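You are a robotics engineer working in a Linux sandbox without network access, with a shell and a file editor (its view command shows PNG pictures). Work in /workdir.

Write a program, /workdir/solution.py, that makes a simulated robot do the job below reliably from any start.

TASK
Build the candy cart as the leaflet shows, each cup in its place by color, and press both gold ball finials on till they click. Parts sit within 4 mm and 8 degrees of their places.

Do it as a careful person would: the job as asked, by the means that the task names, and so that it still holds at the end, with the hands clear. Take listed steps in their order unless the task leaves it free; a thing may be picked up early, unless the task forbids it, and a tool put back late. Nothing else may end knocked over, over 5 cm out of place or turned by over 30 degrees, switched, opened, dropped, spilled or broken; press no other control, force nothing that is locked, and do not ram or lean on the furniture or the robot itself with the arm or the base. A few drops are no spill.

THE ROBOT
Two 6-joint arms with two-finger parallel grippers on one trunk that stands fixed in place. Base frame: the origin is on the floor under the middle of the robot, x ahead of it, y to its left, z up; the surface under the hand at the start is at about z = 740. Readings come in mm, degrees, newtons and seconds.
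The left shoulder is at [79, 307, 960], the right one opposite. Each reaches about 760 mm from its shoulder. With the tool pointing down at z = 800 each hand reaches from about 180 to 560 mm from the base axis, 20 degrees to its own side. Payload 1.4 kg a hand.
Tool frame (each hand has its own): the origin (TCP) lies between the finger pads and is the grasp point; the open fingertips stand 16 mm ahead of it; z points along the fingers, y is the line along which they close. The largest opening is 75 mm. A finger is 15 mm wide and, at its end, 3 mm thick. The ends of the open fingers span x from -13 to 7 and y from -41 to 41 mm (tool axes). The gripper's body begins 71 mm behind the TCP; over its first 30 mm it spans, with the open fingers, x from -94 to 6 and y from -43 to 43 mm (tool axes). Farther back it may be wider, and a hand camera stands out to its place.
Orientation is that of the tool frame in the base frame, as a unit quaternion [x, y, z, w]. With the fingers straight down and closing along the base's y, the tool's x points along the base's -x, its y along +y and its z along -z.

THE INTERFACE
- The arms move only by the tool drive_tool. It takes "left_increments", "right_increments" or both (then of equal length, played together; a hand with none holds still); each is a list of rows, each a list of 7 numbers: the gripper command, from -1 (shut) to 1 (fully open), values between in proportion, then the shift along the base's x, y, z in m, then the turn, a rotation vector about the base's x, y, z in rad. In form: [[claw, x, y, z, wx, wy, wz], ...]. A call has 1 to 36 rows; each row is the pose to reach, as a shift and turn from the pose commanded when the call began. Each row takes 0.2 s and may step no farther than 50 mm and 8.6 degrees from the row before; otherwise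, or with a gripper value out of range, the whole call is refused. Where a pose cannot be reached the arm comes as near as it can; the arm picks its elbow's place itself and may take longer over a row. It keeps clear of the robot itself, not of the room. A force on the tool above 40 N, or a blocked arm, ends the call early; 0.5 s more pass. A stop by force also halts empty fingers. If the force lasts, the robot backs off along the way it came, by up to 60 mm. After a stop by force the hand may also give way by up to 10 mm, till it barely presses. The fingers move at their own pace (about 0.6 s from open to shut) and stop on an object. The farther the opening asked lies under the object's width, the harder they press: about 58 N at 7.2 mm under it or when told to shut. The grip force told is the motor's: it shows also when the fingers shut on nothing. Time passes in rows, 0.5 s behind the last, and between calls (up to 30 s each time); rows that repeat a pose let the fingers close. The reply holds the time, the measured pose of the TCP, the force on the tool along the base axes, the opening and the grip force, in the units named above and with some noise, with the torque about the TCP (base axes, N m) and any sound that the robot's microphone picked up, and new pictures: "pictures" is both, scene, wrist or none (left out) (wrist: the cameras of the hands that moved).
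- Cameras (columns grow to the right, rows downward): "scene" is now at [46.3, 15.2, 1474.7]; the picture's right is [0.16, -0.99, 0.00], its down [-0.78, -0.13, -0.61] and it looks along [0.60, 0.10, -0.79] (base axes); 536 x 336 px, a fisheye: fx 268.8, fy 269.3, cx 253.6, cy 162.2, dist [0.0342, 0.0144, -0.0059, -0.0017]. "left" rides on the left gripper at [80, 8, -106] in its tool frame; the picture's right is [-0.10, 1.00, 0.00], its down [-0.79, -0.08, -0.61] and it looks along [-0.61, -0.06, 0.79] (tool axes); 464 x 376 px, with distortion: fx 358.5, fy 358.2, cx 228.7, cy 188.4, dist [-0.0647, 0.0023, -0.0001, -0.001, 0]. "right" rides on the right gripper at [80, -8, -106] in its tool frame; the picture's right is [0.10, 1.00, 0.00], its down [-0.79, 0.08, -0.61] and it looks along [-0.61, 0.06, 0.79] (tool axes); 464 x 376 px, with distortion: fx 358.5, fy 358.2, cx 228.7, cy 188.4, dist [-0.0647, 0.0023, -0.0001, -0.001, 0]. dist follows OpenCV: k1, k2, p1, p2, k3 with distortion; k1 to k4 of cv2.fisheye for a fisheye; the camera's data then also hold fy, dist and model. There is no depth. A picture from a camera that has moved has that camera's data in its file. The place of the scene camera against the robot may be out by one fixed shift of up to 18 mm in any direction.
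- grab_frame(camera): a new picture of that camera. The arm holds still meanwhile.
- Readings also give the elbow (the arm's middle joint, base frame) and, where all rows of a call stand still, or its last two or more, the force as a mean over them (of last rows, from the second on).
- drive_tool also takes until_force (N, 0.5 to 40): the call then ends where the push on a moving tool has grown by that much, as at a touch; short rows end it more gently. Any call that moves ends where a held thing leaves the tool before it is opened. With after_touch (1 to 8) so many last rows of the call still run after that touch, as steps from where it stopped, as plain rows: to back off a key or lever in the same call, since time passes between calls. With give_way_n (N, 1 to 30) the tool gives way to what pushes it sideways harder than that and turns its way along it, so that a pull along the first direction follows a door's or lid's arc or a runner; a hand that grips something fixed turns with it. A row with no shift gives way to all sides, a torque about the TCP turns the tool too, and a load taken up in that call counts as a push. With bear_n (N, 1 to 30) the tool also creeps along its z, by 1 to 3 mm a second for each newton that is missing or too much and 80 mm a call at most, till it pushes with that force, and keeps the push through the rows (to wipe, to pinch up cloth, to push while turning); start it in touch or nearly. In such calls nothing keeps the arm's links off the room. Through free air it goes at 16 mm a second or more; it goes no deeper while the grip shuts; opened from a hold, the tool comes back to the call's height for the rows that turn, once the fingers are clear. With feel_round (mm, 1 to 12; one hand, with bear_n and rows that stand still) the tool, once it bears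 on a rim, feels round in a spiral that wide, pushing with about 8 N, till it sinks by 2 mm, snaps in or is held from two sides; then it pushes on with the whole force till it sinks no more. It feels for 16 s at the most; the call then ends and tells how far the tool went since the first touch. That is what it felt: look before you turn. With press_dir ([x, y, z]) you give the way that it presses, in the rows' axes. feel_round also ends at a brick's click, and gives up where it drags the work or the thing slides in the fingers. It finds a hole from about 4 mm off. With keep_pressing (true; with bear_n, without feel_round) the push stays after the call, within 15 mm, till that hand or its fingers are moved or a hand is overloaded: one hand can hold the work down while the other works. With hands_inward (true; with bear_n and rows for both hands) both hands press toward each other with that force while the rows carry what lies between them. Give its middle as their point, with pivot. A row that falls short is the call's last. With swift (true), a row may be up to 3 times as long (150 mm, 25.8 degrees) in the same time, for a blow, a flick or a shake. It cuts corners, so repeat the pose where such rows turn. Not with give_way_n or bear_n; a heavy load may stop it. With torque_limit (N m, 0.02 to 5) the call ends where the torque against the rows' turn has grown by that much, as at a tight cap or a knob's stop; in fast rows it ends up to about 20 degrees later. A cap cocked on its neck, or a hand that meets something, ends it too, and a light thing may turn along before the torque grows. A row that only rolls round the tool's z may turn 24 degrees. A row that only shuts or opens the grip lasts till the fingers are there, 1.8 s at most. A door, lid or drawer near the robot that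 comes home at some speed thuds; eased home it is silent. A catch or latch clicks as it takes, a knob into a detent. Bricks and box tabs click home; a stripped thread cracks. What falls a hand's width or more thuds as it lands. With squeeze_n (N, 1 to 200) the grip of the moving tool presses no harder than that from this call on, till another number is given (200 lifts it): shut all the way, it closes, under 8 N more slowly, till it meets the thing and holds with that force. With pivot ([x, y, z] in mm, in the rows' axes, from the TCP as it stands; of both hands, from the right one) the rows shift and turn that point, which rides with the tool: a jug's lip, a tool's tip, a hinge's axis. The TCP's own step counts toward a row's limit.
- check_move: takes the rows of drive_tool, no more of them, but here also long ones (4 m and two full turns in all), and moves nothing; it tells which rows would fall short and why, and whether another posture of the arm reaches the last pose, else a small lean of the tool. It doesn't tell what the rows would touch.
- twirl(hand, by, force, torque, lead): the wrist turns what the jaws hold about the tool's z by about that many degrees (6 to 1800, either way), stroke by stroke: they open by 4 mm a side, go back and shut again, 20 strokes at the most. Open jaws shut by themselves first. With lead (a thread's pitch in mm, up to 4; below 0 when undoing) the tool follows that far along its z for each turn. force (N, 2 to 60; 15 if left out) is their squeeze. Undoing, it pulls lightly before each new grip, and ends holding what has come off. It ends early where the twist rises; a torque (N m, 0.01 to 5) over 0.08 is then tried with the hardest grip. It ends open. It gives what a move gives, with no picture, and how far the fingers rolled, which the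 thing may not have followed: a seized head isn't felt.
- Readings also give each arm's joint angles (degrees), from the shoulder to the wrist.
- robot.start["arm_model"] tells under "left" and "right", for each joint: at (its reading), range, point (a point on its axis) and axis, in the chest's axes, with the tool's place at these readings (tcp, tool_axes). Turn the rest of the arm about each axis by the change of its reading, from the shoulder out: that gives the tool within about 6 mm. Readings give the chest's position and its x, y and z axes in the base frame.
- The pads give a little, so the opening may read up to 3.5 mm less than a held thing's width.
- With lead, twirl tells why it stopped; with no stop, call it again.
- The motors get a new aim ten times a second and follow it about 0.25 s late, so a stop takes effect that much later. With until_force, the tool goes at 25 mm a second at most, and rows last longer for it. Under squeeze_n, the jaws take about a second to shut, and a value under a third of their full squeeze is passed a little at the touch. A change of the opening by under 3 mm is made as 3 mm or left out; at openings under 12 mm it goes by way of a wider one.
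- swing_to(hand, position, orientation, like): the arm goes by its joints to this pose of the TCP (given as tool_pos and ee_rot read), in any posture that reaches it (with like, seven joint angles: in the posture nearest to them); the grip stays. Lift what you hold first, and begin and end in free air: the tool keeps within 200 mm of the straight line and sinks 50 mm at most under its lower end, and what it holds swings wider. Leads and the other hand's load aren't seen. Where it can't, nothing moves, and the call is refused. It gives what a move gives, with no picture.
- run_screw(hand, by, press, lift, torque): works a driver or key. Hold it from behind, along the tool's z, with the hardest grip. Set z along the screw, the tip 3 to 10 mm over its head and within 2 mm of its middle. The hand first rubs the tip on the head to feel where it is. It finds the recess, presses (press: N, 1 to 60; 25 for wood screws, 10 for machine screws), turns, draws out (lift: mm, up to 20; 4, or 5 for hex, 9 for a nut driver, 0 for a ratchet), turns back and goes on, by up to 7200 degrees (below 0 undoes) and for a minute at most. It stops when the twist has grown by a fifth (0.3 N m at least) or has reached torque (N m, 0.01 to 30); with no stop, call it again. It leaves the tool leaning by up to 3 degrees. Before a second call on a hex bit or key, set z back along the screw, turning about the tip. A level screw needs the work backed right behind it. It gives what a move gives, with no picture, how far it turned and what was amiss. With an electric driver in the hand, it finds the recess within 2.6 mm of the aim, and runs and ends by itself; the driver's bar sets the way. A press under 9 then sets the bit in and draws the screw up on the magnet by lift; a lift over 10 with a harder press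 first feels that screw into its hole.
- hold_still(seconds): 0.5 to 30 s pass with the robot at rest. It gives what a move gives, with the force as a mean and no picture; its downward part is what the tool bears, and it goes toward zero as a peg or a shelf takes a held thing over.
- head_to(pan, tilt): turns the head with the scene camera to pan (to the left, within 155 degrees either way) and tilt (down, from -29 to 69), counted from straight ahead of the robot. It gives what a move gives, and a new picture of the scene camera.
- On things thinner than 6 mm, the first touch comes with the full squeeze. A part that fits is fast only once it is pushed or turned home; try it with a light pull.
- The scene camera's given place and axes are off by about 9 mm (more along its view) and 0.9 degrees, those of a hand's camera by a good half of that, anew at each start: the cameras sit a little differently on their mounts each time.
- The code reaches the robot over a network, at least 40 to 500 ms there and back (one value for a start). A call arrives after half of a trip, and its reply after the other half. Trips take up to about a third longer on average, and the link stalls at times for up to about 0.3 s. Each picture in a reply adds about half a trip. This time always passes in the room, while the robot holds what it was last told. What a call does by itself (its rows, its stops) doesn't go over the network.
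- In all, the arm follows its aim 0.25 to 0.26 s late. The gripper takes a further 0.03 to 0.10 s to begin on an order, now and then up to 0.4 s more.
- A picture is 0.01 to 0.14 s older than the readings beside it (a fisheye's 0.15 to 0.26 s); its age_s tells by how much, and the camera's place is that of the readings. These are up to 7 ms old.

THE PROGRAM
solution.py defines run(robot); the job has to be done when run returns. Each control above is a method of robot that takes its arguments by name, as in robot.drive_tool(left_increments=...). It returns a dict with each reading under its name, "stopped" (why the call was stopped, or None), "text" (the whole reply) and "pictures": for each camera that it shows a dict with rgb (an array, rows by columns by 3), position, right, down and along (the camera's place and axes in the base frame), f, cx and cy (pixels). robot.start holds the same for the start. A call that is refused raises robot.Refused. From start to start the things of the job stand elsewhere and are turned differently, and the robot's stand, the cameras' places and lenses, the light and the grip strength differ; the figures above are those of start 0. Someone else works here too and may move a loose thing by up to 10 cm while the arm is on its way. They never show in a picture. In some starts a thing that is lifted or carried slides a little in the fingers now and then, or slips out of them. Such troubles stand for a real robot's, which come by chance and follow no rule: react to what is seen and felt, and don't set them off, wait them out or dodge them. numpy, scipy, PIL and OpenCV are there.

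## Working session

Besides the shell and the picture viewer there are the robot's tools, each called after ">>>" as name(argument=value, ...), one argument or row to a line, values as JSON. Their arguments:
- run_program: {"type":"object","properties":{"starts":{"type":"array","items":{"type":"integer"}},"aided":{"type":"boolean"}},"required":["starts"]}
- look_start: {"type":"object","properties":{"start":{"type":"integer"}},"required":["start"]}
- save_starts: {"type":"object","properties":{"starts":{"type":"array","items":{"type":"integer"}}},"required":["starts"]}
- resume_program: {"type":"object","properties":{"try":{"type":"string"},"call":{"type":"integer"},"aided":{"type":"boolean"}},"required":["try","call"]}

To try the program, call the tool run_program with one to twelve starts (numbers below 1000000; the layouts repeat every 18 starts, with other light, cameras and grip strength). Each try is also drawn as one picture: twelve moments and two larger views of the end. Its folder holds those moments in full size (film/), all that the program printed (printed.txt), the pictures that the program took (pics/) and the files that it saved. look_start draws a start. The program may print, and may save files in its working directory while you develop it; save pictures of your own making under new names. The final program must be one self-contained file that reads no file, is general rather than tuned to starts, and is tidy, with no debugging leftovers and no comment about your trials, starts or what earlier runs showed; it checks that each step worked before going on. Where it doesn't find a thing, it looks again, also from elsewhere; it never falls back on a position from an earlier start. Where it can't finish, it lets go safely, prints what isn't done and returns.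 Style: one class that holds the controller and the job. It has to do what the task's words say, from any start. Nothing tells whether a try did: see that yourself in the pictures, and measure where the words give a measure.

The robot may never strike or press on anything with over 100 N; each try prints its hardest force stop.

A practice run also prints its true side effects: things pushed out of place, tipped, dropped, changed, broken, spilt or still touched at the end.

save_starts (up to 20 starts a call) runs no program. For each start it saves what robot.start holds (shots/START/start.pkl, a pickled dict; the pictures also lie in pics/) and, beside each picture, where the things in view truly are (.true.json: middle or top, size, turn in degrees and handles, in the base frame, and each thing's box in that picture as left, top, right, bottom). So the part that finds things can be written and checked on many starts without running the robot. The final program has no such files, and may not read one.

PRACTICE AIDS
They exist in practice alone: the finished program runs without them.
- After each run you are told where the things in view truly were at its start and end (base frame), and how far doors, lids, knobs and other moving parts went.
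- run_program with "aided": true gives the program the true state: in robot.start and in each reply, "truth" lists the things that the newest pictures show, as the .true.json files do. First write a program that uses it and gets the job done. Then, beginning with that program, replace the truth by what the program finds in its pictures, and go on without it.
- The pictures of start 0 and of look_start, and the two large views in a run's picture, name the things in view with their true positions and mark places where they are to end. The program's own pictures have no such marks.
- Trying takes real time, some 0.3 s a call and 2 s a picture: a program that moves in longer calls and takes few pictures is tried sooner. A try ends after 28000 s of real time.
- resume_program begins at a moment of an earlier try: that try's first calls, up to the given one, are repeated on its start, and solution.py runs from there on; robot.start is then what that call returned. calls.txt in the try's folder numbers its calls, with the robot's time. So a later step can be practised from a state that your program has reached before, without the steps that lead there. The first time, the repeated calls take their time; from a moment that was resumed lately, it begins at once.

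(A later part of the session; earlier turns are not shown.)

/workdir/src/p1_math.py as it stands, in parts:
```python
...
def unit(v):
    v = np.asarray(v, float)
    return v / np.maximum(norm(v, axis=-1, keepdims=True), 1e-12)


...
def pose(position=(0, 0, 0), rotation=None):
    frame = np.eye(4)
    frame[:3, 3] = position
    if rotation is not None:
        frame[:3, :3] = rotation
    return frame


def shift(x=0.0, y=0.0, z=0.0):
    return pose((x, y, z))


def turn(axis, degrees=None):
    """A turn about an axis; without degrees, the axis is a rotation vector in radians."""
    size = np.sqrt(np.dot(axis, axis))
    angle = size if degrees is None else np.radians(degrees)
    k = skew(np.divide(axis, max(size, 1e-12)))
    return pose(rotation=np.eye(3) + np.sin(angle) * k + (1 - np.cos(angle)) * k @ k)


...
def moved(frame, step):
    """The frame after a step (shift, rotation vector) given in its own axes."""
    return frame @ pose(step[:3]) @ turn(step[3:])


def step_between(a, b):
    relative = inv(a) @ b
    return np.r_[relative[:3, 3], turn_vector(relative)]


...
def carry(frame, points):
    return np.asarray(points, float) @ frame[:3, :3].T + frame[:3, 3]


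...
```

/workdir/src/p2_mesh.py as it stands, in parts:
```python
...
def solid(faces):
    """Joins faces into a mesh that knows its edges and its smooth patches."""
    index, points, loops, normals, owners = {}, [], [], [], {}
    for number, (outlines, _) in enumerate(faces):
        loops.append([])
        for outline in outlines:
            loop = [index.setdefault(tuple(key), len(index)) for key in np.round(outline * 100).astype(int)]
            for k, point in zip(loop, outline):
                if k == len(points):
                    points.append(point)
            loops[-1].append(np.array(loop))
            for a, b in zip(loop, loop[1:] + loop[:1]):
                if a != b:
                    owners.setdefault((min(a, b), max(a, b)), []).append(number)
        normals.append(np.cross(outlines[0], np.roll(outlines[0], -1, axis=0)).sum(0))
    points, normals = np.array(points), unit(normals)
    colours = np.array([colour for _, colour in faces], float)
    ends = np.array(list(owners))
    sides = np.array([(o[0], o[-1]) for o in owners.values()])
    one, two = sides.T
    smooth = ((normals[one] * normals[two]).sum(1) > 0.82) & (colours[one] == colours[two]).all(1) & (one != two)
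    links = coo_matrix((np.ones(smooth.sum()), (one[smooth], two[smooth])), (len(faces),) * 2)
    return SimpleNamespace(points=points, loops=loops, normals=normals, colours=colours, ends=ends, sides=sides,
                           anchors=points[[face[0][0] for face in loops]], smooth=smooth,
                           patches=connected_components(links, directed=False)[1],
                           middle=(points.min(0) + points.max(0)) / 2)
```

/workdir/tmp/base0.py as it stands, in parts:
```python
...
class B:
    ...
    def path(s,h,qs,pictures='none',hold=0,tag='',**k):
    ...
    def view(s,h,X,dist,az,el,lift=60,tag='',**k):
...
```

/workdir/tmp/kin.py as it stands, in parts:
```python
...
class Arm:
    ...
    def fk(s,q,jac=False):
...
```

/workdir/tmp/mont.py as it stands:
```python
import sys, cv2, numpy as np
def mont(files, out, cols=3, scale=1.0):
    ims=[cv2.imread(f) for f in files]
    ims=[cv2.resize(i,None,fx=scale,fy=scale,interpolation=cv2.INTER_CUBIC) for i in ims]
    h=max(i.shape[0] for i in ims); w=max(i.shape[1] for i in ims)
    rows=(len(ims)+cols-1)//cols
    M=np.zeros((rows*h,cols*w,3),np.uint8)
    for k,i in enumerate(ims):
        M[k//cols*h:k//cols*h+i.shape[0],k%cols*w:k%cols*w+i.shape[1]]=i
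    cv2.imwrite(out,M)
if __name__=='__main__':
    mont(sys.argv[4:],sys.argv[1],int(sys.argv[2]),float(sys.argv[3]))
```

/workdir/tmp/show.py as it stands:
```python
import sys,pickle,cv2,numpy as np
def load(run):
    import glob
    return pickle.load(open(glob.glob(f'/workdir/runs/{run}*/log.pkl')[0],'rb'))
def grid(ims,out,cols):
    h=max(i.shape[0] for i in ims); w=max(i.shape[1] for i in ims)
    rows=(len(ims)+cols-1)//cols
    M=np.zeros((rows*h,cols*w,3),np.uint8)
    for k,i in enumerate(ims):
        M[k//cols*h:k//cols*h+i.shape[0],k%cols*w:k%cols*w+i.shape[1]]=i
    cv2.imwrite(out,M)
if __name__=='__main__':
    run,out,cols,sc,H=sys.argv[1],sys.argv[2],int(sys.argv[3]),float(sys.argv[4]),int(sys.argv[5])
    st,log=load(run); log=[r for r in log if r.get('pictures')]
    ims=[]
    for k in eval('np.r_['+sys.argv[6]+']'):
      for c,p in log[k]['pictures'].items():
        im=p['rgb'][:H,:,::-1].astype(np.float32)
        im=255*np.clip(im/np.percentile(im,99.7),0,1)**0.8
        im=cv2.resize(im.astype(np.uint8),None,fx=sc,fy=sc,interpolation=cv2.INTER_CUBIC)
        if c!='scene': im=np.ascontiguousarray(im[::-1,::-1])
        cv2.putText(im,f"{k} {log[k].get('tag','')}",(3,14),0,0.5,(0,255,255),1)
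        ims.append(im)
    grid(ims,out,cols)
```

View /workdir/tmp/a.png

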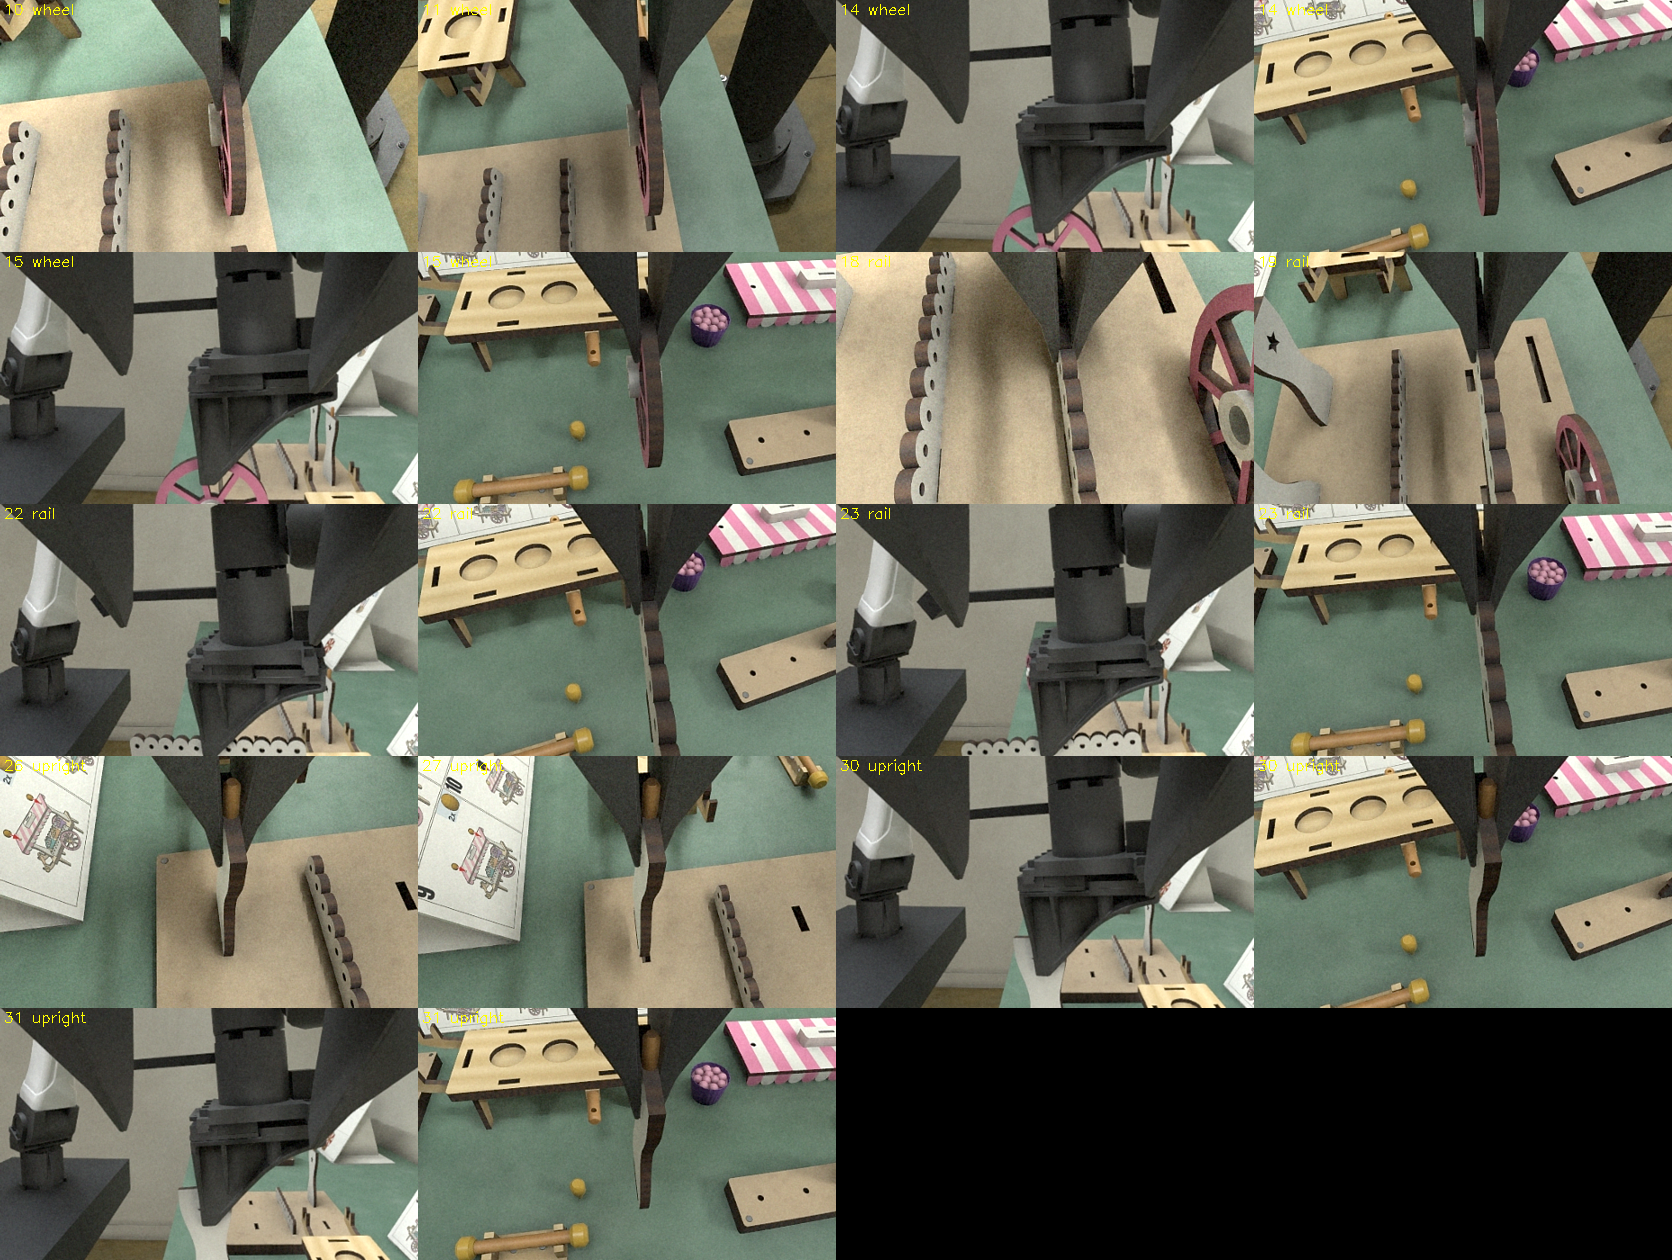

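```bash
cd /workdir; python3 - <<'E'
import sys; sys.path.insert(0,'tmp')
from show import *
from kin import *
st,log=load('006'); L=[r for r in log if r.get('pictures')]
a=Arm(st,'right')
for k in (0,12,20,28):
    r=L[k]; print(r['right_tool_pos'],a.fk(r['qcmd']['right'])[0].round(1), r['left_tool_pos'], r['qcmd']['right'].round(1))
print(L[12]['text'])
print([k for k in L[12] if k!='text'])
E
```

```text
[329.1, -64.9, 1043.5] [ 330.6  -60.4 1046.4] [332.2, 91.6, 935.3] [ 28.6   2.1  93.6  57.6  50.7 -46.2]
[335.4, -39.5, 1028.6] [330.6  19.5 952.3] [329.5, 91.4, 930.5] [ 39.9  11.2 106.   28.9  56.4 -34. ]
[335.1, -60.8, 1058.1] [330.6  -4.  990.9] [329.0, 91.7, 928.9] [ 36.9   7.1 101.6  39.1  54.7 -37.1]
[337.7, -60.8, 1032.0] [330.6  -4.  960.9] [329.2, 88.9, 933.8] [ 36.9   8.1 107.4  32.3  54.7 -37.1]
t: 43.3
left_tool_pos: [329.5, 91.4, 930.5]
left_ee_rot: [0.383, 0.924, -0.002, -0.001]
left_ft_force: [-1.8, 1.1, -0.9]
left_wrist_torque: [0.02, 0.05, -0.02]
left_width: 5.6
left_grip_force: 52.9
left_joint angles: [38.5, 25.6, 0.0, 84.4, 70.1, 89.7, -6.6]
left_elbow: [165.0, 216.8, 1198.1]
right_tool_pos: [335.4, -39.5, 1028.6]
right_ee_rot: [-0.616, 0.68, 0.291, 0.271]
right_ft_force: [1.0, -1.2, 1.5]
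right_wrist_torque: [0.12, -0.09, -0.05]
right_width: 75.0
right_grip_force: 0.1
right_joint angles: [31.3, 3.7, 0.0, 96.6, 50.2, 51.9, -42.6]
right_elbow: [91.8, -281.1, 1223.0]
right hand out of reach, approached as far as the arm can: row 1 (row 1: the arm would meet the other arm; short by 11.0 mm and 0.0 degrees)
right joints allow a turn about the tool's z of: [170.0, -70.0]
chest position: [0.0, -0.0, 959.9]
chest axes: [[1.0, 0.0, 0.0], [0.0, 1.0, 0.0], [0.0, 0.0, 1.0]]
head pan, tilt: [7.3, 57.4]
['stopped', 't', 'left_tool_pos', 'left_ee_rot', 'left_ft_force', 'left_wrist_torque', 'left_width', 'left_grip_force', 'left_joint angles', 'left_elbow', 'right_tool_pos', 'right_ee_rot', 'right_ft_force', 'right_wrist_torque', 'right_width', 'right_grip_force', 'right_joint angles', 'right_elbow', 'right hand out of reach, approached as far as the arm can', "right joints allow a turn about the tool's z of", 'chest position', 'chest axes', 'head pan, tilt', 'pictures', 'qcmd', 'tag']
```

```bash
cd /workdir; python3 tmp/mont.py tmp/a.png 6 0.6 $(for s in 0 1 2 3 4 5 6 7 8 9 10 11 12 13 14 15 16 17; do echo shots/$s/pics/000_left.png shots/$s/pics/000_right.png; done); python3 - <<'E'
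import pickle,numpy as np,cv2
for s in range(18):
    st=pickle.load(open(f'/workdir/shots/{s}/start.pkl','rb')); o=[]
    for c,p in st['pictures'].items():
        im=p['rgb'].astype(float); g=cv2.GaussianBlur(im,(0,0),2)
        m=(g[...,1]>1.12*g[...,0])&(g[...,1]>1.05*g[...,2])&(g[...,1]>40)
        m=cv2.erode(m.astype(np.uint8),np.ones((7,7)))>0
        if m.sum()>50:
            med=np.median(im[m],0); o.append(f"{c[0]} {med.astype(int)} {np.round(np.log(med[[0,2]]/med[1]),2)} n={(im-g)[m].std():.1f}")
    print(s,' | '.join(o))
E
```

```text
0 s [82 99 80] [-0.19 -0.21] n=3.0 | l [71 82 65] [-0.14 -0.23] n=1.7
1 s [ 89 106  83] [-0.17 -0.24] n=4.5 | r [ 88 105  86] [-0.18 -0.2 ] n=1.8 | l [84 96 75] [-0.13 -0.25] n=1.8
2 s [79 98 86] [-0.22 -0.13] n=2.9 | r [77 96 83] [-0.22 -0.15] n=1.4 | l [ 89 109  97] [-0.2  -0.12] n=1.2
3 s [ 94 116  94] [-0.21 -0.21] n=2.8 | r [100 126 108] [-0.23 -0.15] n=2.3 | l [ 94 112  91] [-0.18 -0.21] n=1.9
4 s [67 85 73] [-0.24 -0.15] n=3.9 | r [68 86 73] [-0.23 -0.16] n=1.8 | l [66 83 69] [-0.23 -0.18] n=2.4
5 s [ 96 115  99] [-0.18 -0.15] n=4.8 | r [77 90 78] [-0.16 -0.14] n=2.2 | l [77 94 84] [-0.2  -0.11] n=1.0
6 s [ 86 111  96] [-0.26 -0.15] n=2.8 | r [75 98 85] [-0.27 -0.14] n=3.2 | l [ 87 112  98] [-0.25 -0.13] n=2.6
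7 s [106 131 110] [-0.21 -0.17] n=4.6 | r [102 124 105] [-0.2  -0.17] n=2.4 | l [ 98 119 101] [-0.19 -0.16] n=1.4
8 s [80 98 81] [-0.2  -0.19] n=2.9 | r [ 85 107  90] [-0.23 -0.17] n=1.9 | l [ 88 111  94] [-0.23 -0.17] n=1.3
9 s [75 95 77] [-0.24 -0.21] n=3.2 | r [ 92 112  91] [-0.2  -0.21] n=1.8 | l [72 99 86] [-0.32 -0.14] n=2.6
10 s [103 127 105] [-0.21 -0.19] n=3.7 | r [ 89 111  93] [-0.22 -0.18] n=2.6 | l [ 79 100  85] [-0.24 -0.16] n=2.4
11 s [ 93 112  87] [-0.19 -0.25] n=2.4 | r [105 121  95] [-0.14 -0.24] n=0.9 | l [ 95 115  93] [-0.19 -0.21] n=2.5
12 s [74 95 80] [-0.25 -0.17] n=3.6 | r [72 90 76] [-0.22 -0.17] n=2.3 | l [66 91 84] [-0.32 -0.08] n=1.5
13 s [ 91 111  91] [-0.2 -0.2] n=4.3 | r [80 94 77] [-0.16 -0.2 ] n=1.1 | l [ 88 105  89] [-0.18 -0.17] n=1.0
14 s [56 70 59] [-0.22 -0.17] n=1.7 | r [62 81 69] [-0.27 -0.16] n=1.0 | l [69 86 72] [-0.22 -0.18] n=2.3
15 s [ 78 101  87] [-0.26 -0.15] n=3.5 | r [ 87 113  98] [-0.26 -0.14] n=4.0 | l [ 80 103  90] [-0.25 -0.13] n=2.3
16 s [70 90 76] [-0.25 -0.17] n=3.2 | r [ 87 106  90] [-0.2  -0.16] n=1.3 | l [65 82 65] [-0.23 -0.23] n=1.2
17 s [ 95 114  94] [-0.18 -0.19] n=4.7 | r [ 82 102  85] [-0.22 -0.18] n=1.5 | l [ 83 102  85] [-0.21 -0.18] n=2.0
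```

View /workdir/tmp/a.png

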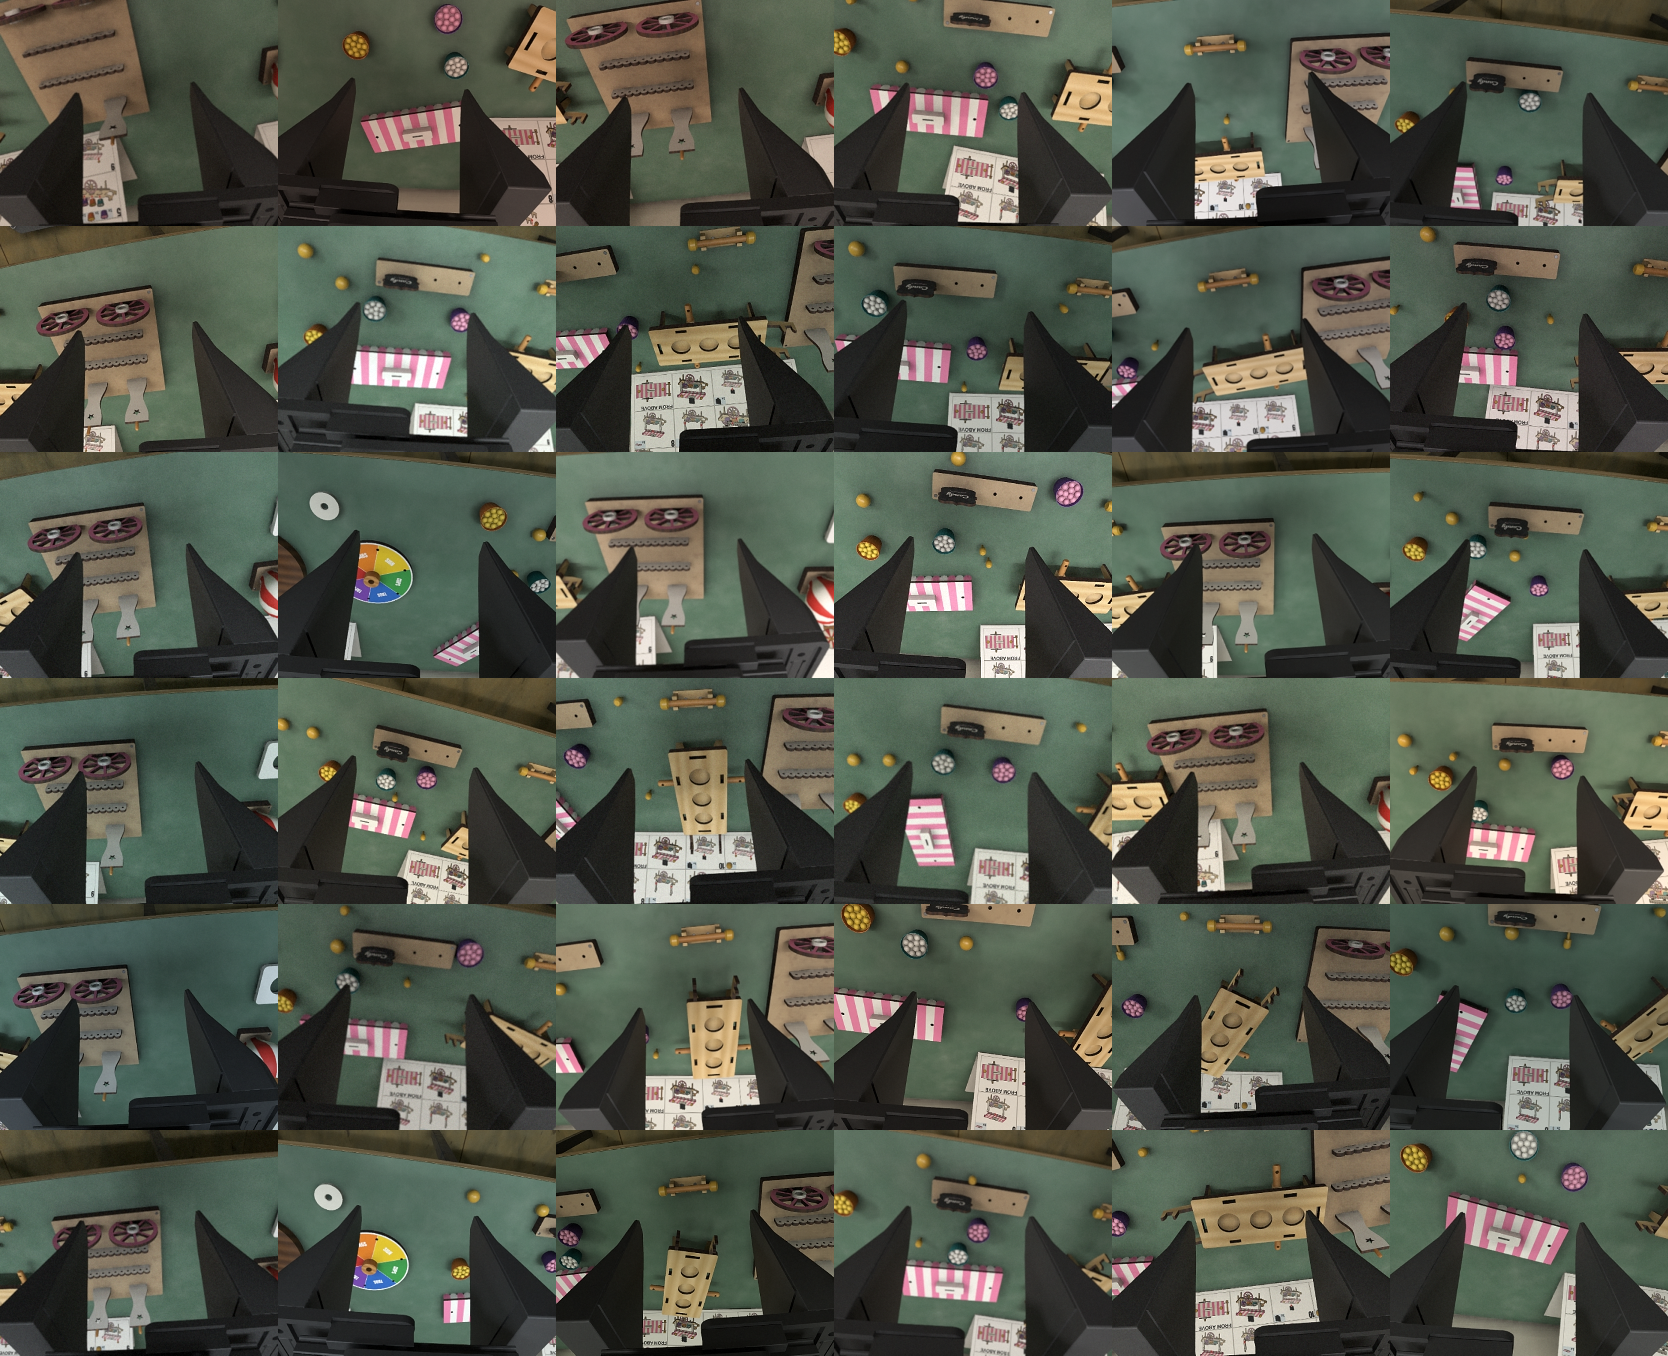

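```bash
cd /workdir; cat > src/p3_vision.py <<'E'
# ---------------------------------------------------------------- fitting shapes to pictures
# A body is (mesh, frame), with the frame given in the camera's axes.

MAT = (84, 104, 87)


def make_view(picture):
    """A picture without its lens distortion, with the gradients that the edge fits need."""
    height, width = picture["rgb"].shape[:2]
    lens = np.array([[picture["f"], 0, picture["cx"]], [0, picture.get("fy", picture["f"]), picture["cy"]], [0, 0, 1.0]])
    dist = np.array(picture.get("dist", np.zeros(5)), float)
    fisheye = picture.get("model") == "fisheye"
    f = picture["f"] * (1.15 if fisheye else 1)
    size = (int(width * 1.6), int(height * 1.45)) if fisheye else (width + 16, height + 12)
    centre = np.array([picture["cx"] / width * size[0], picture["cy"] / height * size[1]])
    pinhole = np.array([[f, 0, centre[0]], [0, f, centre[1]], [0, 0, 1.0]])
    u, v = (cv2.fisheye if fisheye else cv2).initUndistortRectifyMap(lens, dist, np.eye(3), pinhole, size, cv2.CV_32FC1)
    image = cv2.remap(picture["rgb"].astype(np.float32), u, v, cv2.INTER_CUBIC, borderMode=cv2.BORDER_REPLICATE)
    image = cv2.GaussianBlur(np.maximum(image, 0), (0, 0), 0.7)
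    level = cv2.GaussianBlur(image.mean(2), (0, 0), 2.0)[..., None] + 20
    slopes = [cv2.Scharr(image, cv2.CV_32F, a, 1 - a) / 32 for a in (1, 0)]
    axes = Rotation.from_matrix(np.array([picture[k] for k in ("right", "down", "along")]).T).as_matrix()
    return SimpleNamespace(image=image, level=level, slopes=slopes, f=f, centre=centre, size=np.array(size),
                           valid=(u > 1) & (u < width - 2) & (v > 1) & (v < height - 2),
                           frame=pose(picture["position"], axes))


def project(view, points):
    return points[..., :2] / np.maximum(points[..., 2:], 1.0) * view.f + view.centre


def rays(view, pixels):
    flat = (np.asarray(pixels, float) - view.centre) / view.f
    return np.concatenate([flat, np.ones(flat.shape[:-1] + (1,))], -1)


def pick(image, pixels):
    """Values of an image between its pixels."""
    flat = pixels.reshape(len(pixels), -1, 2).astype(np.float32)
    values = cv2.remap(image, flat, None, cv2.INTER_LINEAR, borderMode=cv2.BORDER_REPLICATE)
    return values.reshape(pixels.shape[:-1] + (-1,))


def render(view, bodies, onto=None):
    """Draws bodies: for each pixel its nearness (1 / depth) and the face seen there (0 is the bare table)."""
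    if onto is None:
        onto = SimpleNamespace(near=np.zeros(view.valid.shape, np.float32), face=np.zeros(view.valid.shape, np.int32),
                               colours=np.array([MAT], float), patches=np.zeros(1, int))
    near, seen, colours, patches, firsts = onto.near.copy(), onto.face.copy(), [onto.colours], [onto.patches], []
    across, down = [((np.arange(n) - c) / view.f).astype(np.float32) for n, c in zip(view.size, view.centre)]
    for mesh, frame in bodies:
        first = sum(map(len, patches))
        firsts.append(first)
        points, normals = carry(frame, mesh.points), mesh.normals @ frame[:3, :3].T
        offsets = (normals * carry(frame, mesh.anchors)).sum(1)
        colours.append(mesh.colours * (0.58 + 0.42 * np.maximum(normals @ view.frame[2, :3], -0.3))[:, None])
        patches.append(mesh.patches + first)
        pixels = np.c_[project(view, points), points[:, 2]]
        low, high = [op.reduceat(pixels[mesh.corners], mesh.starts) for op in (np.minimum, np.maximum)]
        boxes = np.c_[np.maximum(low[:, :2], 0), np.minimum(high[:, :2] + 2, view.size)].astype(int)
        fine = np.round(np.clip(pixels[:, :2], -3e4, 3e4) * 16).astype(np.int32)
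        for k in np.flatnonzero((offsets < 0) & (low[:, 2] > 8) & (boxes[:, :2] < boxes[:, 2:]).all(1)):
            x0, y0, x1, y1 = boxes[k]
            mask = np.zeros((y1 - y0, x1 - x0), np.uint8)
            cv2.fillPoly(mask, [fine[loop] - (16 * x0, 16 * y0) for loop in mesh.loops[k]], 1, shift=4)
            a, b, c = (normals[k] / offsets[k]).tolist()
            nearness = np.minimum((a * across[x0:x1] + c) + b * down[y0:y1, None], 1 / low[k, 2])
            front = (nearness > near[y0:y1, x0:x1]) & mask.view(bool)
            near[y0:y1, x0:x1][front] = nearness[front]
            seen[y0:y1, x0:x1][front] = first + k
    return SimpleNamespace(near=near, face=seen, colours=np.vstack(colours), patches=np.concatenate(patches), firsts=firsts)


def tinted(colours):
    """Colours with their tint enlarged, since light and shade change it least."""
    grey = colours.mean(-1, keepdims=True)
    return grey + 2.5 * (colours - grey)


def visible_edges(view, bodies, drawn, spacing):
    """Points along the edges that the drawing shows, with their normals and the step in colour expected there."""
    found = []
    for (mesh, frame), first in zip(bodies, drawn.firsts):
        points = carry(frame, mesh.points)
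        front = ((mesh.normals @ frame[:3, :3].T) * carry(frame, mesh.anchors)).sum(1) < 0
        one, two = front[mesh.sides.T]
        edges = np.flatnonzero(np.where(mesh.smooth, one != two, one | two) & (points[mesh.ends, 2] > 8).all(1))
        a, b = points[mesh.ends[edges].T]
        runs = project(view, b) - project(view, a)
        lengths = np.minimum(norm(runs, axis=1), 900) + 1e-6
        marks = np.arange(spacing / 2, lengths.sum(), spacing)
        k = np.searchsorted(np.cumsum(lengths), marks)
        part = 1 - (np.cumsum(lengths)[k] - marks) / lengths[k]
        spots = a[k] + part[:, None] * (b - a)[k]
        normals = unit(runs[k, ::-1] * [1, -1])
        beside = np.round(project(view, spots) + np.array([-1.7, 1.7])[:, None, None] * normals).astype(int)
        u, v = np.clip(beside, 0, view.size - 1).transpose(2, 0, 1)
        faces = drawn.face[v, u]
        patches, own = drawn.patches[faces], mesh.patches[mesh.sides[edges[k]].T] + first
        mine = (patches == own[0]) | (patches == own[1])
        keep = (view.valid[v, u] & (drawn.near[v, u] * (spots[:, 2] - np.where(mine, 12, 3)) < 1)).all(0)
        keep &= (patches[0] != patches[1]) & mine.any(0)
        colours = drawn.colours[faces]
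        step = tinted(colours[1] - colours[0]) / (colours.mean((0, 2))[:, None] + 20)
        found.append([value[keep] for value in (spots, normals, step, edges[k], part)])
    spots, normals, step, edges, part = map(np.concatenate, zip(*found))
    return SimpleNamespace(spots=spots, normals=normals, step=step, edges=edges, part=part)


def edge_strength(view, edges, pixels):
    """How well the picture shows each edge at its row of pixels (0 to 1), and the size of the gradient there."""
    gx, gy = pick(view.slopes[0], pixels), pick(view.slopes[1], pixels)
    nx, ny = edges.normals.T[:, :, None, None]
    across, along = tinted(gx * nx + gy * ny), tinted(gy * nx - gx * ny)
    size = np.sqrt((across ** 2).sum(2)) + 1e-6
    contrast = size / pick(view.level, pixels)[..., 0]
    agreement = (across * unit(edges.step)[:, None]).sum(2) / size
    doubt = 0.1 + 0.6 * np.exp(-(edges.step ** 2).sum(1) / 0.25)[:, None]
    straight = size ** 2 / (size ** 2 + 2 * (along ** 2).sum(2))
    return contrast ** 2 / (contrast ** 2 + 0.006) * straight * (doubt + (1 - doubt) * np.clip(agreement + 0.3, 0, 1)), size


def edge_peaks(view, edges, reach):
    """The three likeliest places of each edge along its normal: offsets in pixels, and strengths."""
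    offsets = np.arange(-reach - 1, reach + 2.0)
    pixels = project(view, edges.spots)[:, None] + offsets[:, None] * edges.normals[:, None]
    strength, size = edge_strength(view, edges, pixels)
    before, here, after = size[:, :-2], size[:, 1:-1], size[:, 2:]
    strength = strength[:, 1:-1] * ((here >= before) & (here > after))
    places = offsets[1:-1] + np.clip((after - before) / (2 * np.maximum(2 * here - before - after, 1e-6)), -0.5, 0.5)
    best = np.argsort(-strength, axis=1)[:, :3]
    return np.take_along_axis(places, best, 1), np.take_along_axis(strength, best, 1)


def edge_jacobian(view, frame, local, normals):
    """How far each edge point moves along its normal for a step of the frame."""
    points = carry(frame, local)
    slope = np.c_[normals, -(normals * points[:, :2]).sum(1) / points[:, 2]] * (view.f / points[:, 2:])
    slope = slope @ frame[:3, :3]
    return np.c_[slope, np.cross(local, slope)]


def match_weights(misses, strengths, width):
    """Shares each edge among its peaks: the mean miss and how much it counts."""
    likely = strengths * np.exp(-0.5 * (misses / width) ** 2)
    total = likely.sum(1) + 1e-9
    return (likely * misses).sum(1) / total, total / (total + 0.25)


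def settle(view, edges, drawn_at, frame, guess, stiffness, reach):
    """Moves a frame till the edges, which were drawn at another frame, lie on the picture's."""
    local = carry(inv(drawn_at), edges.spots)
    edges = SimpleNamespace(spots=carry(frame, local), normals=edges.normals, step=edges.step)
    origin = project(view, edges.spots)
    places, strengths = edge_peaks(view, edges, reach)
    for width in np.geomspace(max(reach / 2, 1.2), 0.8, 4 + reach):
        now = ((project(view, carry(frame, local)) - origin) * edges.normals).sum(1)
        misses, weights = match_weights(places - now[:, None], strengths, width)
        jacobian = edge_jacobian(view, frame, local, edges.normals)
        weighted = jacobian.T * weights / (1.5 * width) ** 2
        information = weighted @ jacobian + stiffness
        frame = moved(frame, np.linalg.solve(information, weighted @ misses + stiffness @ step_between(frame, guess)))
    off = step_between(frame, guess)
    hits = (strengths * np.exp(-0.5 * (places - now[:, None]) ** 2)).max(1)
    return SimpleNamespace(frame=frame, cov=inv(information), score=hits.mean(), count=len(hits), strain=off @ stiffness @ off)


def best_shifts(view, edges, reach, count):
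    """The shifts in the picture at which the edges match best."""
    stride = 2 if reach > 8 else 1
    steps = np.arange(-(reach // stride), reach // stride + 1) * stride
    shifts = np.stack(np.meshgrid(steps, steps), -1).reshape(-1, 2)
    some = np.linspace(0, len(edges.spots) - 1, min(len(edges.spots), 130)).astype(int)
    few = SimpleNamespace(normals=edges.normals[some], step=edges.step[some])
    scores = edge_strength(view, few, project(view, edges.spots[some])[:, None] + shifts)[0].mean(0)
    table = cv2.GaussianBlur(scores.reshape(len(steps), -1), (0, 0), 0.7)
    peaks = np.flatnonzero(table == cv2.dilate(table, np.ones((5, 5))))
    return shifts[peaks[np.argsort(-table.ravel()[peaks])[:count]]]


def fit(view, parts, guess, cov, behind=None, search=0):
    """Fits rigid parts, each a (mesh, place), whose common frame is near `guess` with covariance `cov`.

    `behind` is a drawing of everything else; `search` is how many pixels the guess may be off.
    The result holds the frame, its covariance and a score: the share of the edges that were found.
    """
    stiffness = inv(cov)
    result = SimpleNamespace(frame=guess, cov=cov, score=0.0, count=0, strain=0.0)
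    for reach in (6, 4, 3) if search else (4, 3):
        frame = result.frame
        bodies = [(mesh, frame @ place) for mesh, place in parts]
        edges = visible_edges(view, bodies, render(view, bodies, behind), 3.0)
        if len(edges.spots) < 8:
            return SimpleNamespace(frame=guess, cov=cov, score=0.0, count=0, strain=0.0)
        starts = [frame]
        if reach == 6:
            depth = np.median(edges.spots[:, 2])
            starts = [shift(*(s * depth / view.f)) @ frame for s in best_shifts(view, edges, int(search), 4)]
        tries = [settle(view, edges, frame, start, guess, stiffness, reach) for start in starts]
        result = max(tries, key=lambda r: r.score - 0.004 * r.strain)
    return result


E
python3 - <<'E'
import re
p='/workdir/src/p2_mesh.py'; s=open(p).read()
s=s.replace("""                           middle=(points.min(0) + points.max(0)) / 2)""","""                           corners=np.concatenate([face[0] for face in loops]),
                           starts=np.cumsum([0] + [len(face[0]) for face in loops[:-1]]))""")
open(p,'w').write(s)
E
cat > tmp/dev.py <<'E'
import sys,pickle,glob,json,time,os
for _f in sorted(glob.glob('/workdir/src/p[1-3]_*.py')): exec(compile(open(_f).read(),_f,'exec'))
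np.set_printoptions(precision=2,suppress=True,linewidth=170)
def load(run):
    return pickle.load(open(glob.glob(f'/workdir/runs/{run}*/log.pkl')[0],'rb'))
_c={}
def pics(run):
    if run not in _c:
        st,log=load(run); _c[run]=[r for r in log if r.get('pictures')]
    return _c[run]
def V(run,k,cam=None):
    r=pics(run)[k]; cam=cam or list(r['pictures'])[0]
    v=make_view(r['pictures'][cam]); v.reply=r; v.cam=cam
    if cam!='scene':
        v.tool=pose(r[cam+'_tool_pos'],Rotation.from_quat(r[cam+'_ee_rot']).as_matrix()); v.width=r[cam+'_width']
    return v
def grid(ims,out,cols):
    h=max(i.shape[0] for i in ims); w=max(i.shape[1] for i in ims)
    rows=(len(ims)+cols-1)//cols
    M=np.zeros((rows*h,cols*w,3),np.uint8)
    for k,i in enumerate(ims):
        M[k//cols*h:k//cols*h+i.shape[0],k%cols*w:k%cols*w+i.shape[1]]=i
    cv2.imwrite(out,M)
def bright(im,g=0.75):
    return (255*np.clip(im/np.percentile(im,99.7),0,1)**g).astype(np.uint8)
def rectify(v,frame,x0,x1,y0,y1,sc=4,step=10,cam=None):
    """plane z=0 of frame (world)"""
    xs=np.arange(x0,x1,1/sc); ys=np.arange(y1,y0,-1/sc)
    P=np.stack([*np.meshgrid(xs,ys),np.zeros((len(ys),len(xs)))],-1)
    uv=project(v,carry((inv(v.frame)@frame) if cam is None else cam@frame,P)).astype(np.float32)
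    im=np.ascontiguousarray(bright(cv2.remap(v.image,uv,None,cv2.INTER_CUBIC))[...,::-1])
    for x in range(int(np.ceil(x0/step))*step,int(x1),step):
        for y in range(int(np.ceil(y0/step))*step,int(y1),step):
            c=(int((x-x0)*sc),int((y1-y)*sc)); cv2.circle(im,c,1,(255,0,0) if x and y else (0,0,255),-1)
        if x%(2*step)==0: cv2.putText(im,str(x),(int((x-x0)*sc)-10,12),0,0.4,(0,255,255),1)
    for y in range(int(np.ceil(y0/step))*step,int(y1),step):
        if y%(2*step)==0: cv2.putText(im,str(y),(0,int((y1-y)*sc)+4),0,0.4,(0,255,255),1)
    return im
def overlay(v,bodies,behind=None,sc=2,crop=None,flip=True,text='',spacing=3):
    e=visible_edges(v,bodies,render(v,bodies,behind),spacing)
    im=np.ascontiguousarray(cv2.resize(bright(v.image),None,fx=sc,fy=sc,interpolation=cv2.INTER_CUBIC)[...,::-1])
    uv=project(v,e.spots)
    if len(uv):
        pl,stg=edge_peaks(v,e,3); hit=(stg*np.exp(-0.5*pl**2)).max(1)
        for p,h in zip(uv,hit):
            cv2.circle(im,tuple(np.round(((p+0.5)*sc-0.5)*16).astype(int)),12,(255,255,0) if h>0.35 else (0,0,255),-1,cv2.LINE_AA,4)
        if crop is not None:
            lo=np.maximum(uv.min(0)-crop,0)*sc; hi=(uv.max(0)+crop)*sc
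            im=im[int(lo[1]):int(hi[1]),int(lo[0]):int(hi[0])]
    if flip and getattr(v,'cam','')!='scene': im=im[::-1,::-1]
    im=np.ascontiguousarray(im)
    cv2.putText(im,text,(3,14),0,0.5,(0,255,255),1)
    return im
E
cd tmp; python3 - <<'E'
from dev import *
D=pose((314,24,804))@turn(Z,-100)
ims=[rectify(V('004',k),D,-150,150,-100,100,2.7) for k in (12,13,15,16)]
grid(ims,'a.png',2)
for s in range(0,18,3):
    st=pickle.load(open(f'../shots/{s}/start.pkl','rb'))
    for h in ('left','right'):
        T=pose(st[h+'_tool_pos'],Rotation.from_quat(st[h+'_ee_rot']).as_matrix()); C=inv(T)@make_view(st['pictures'][h]).frame
        print(s,h,C[:3,3],C[:3,2],C[:3,0])
E
```

```text
0 left [  79.11    8.53 -106.41] [-0.61 -0.06  0.79] [-0.1  1.  -0. ]
0 right [  80.18   -7.98 -106.24] [-0.61  0.06  0.79] [ 0.1  1.  -0. ]
3 left [  80.01    8.11 -106.02] [-0.61 -0.06  0.79] [-0.1  1.  -0. ]
3 right [  79.58   -8.46 -105.79] [-0.61  0.06  0.79] [ 0.1  1.  -0. ]
6 left [  79.      7.41 -106.29] [-0.61 -0.06  0.79] [-0.1  1.  -0. ]
6 right [  80.49   -7.3  -106.36] [-0.61  0.06  0.79] [0.1 1.  0. ]
9 left [  79.7     7.21 -106.29] [-0.61 -0.06  0.79] [-0.1  1.  -0. ]
9 right [  79.08   -7.2  -106.04] [-0.61  0.06  0.79] [ 0.1  1.  -0. ]
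12 left [  78.92    7.67 -106.22] [-0.61 -0.06  0.79] [-0.1  1.  -0. ]
12 right [  80.39   -7.56 -106.11] [-0.61  0.06  0.79] [ 0.1  1.  -0. ]
15 left [  79.87    8.28 -105.92] [-0.61 -0.06  0.79] [-0.1  1.  -0. ]
15 right [  79.29   -8.8  -105.77] [-0.61  0.06  0.79] [ 0.1  1.  -0. ]
```

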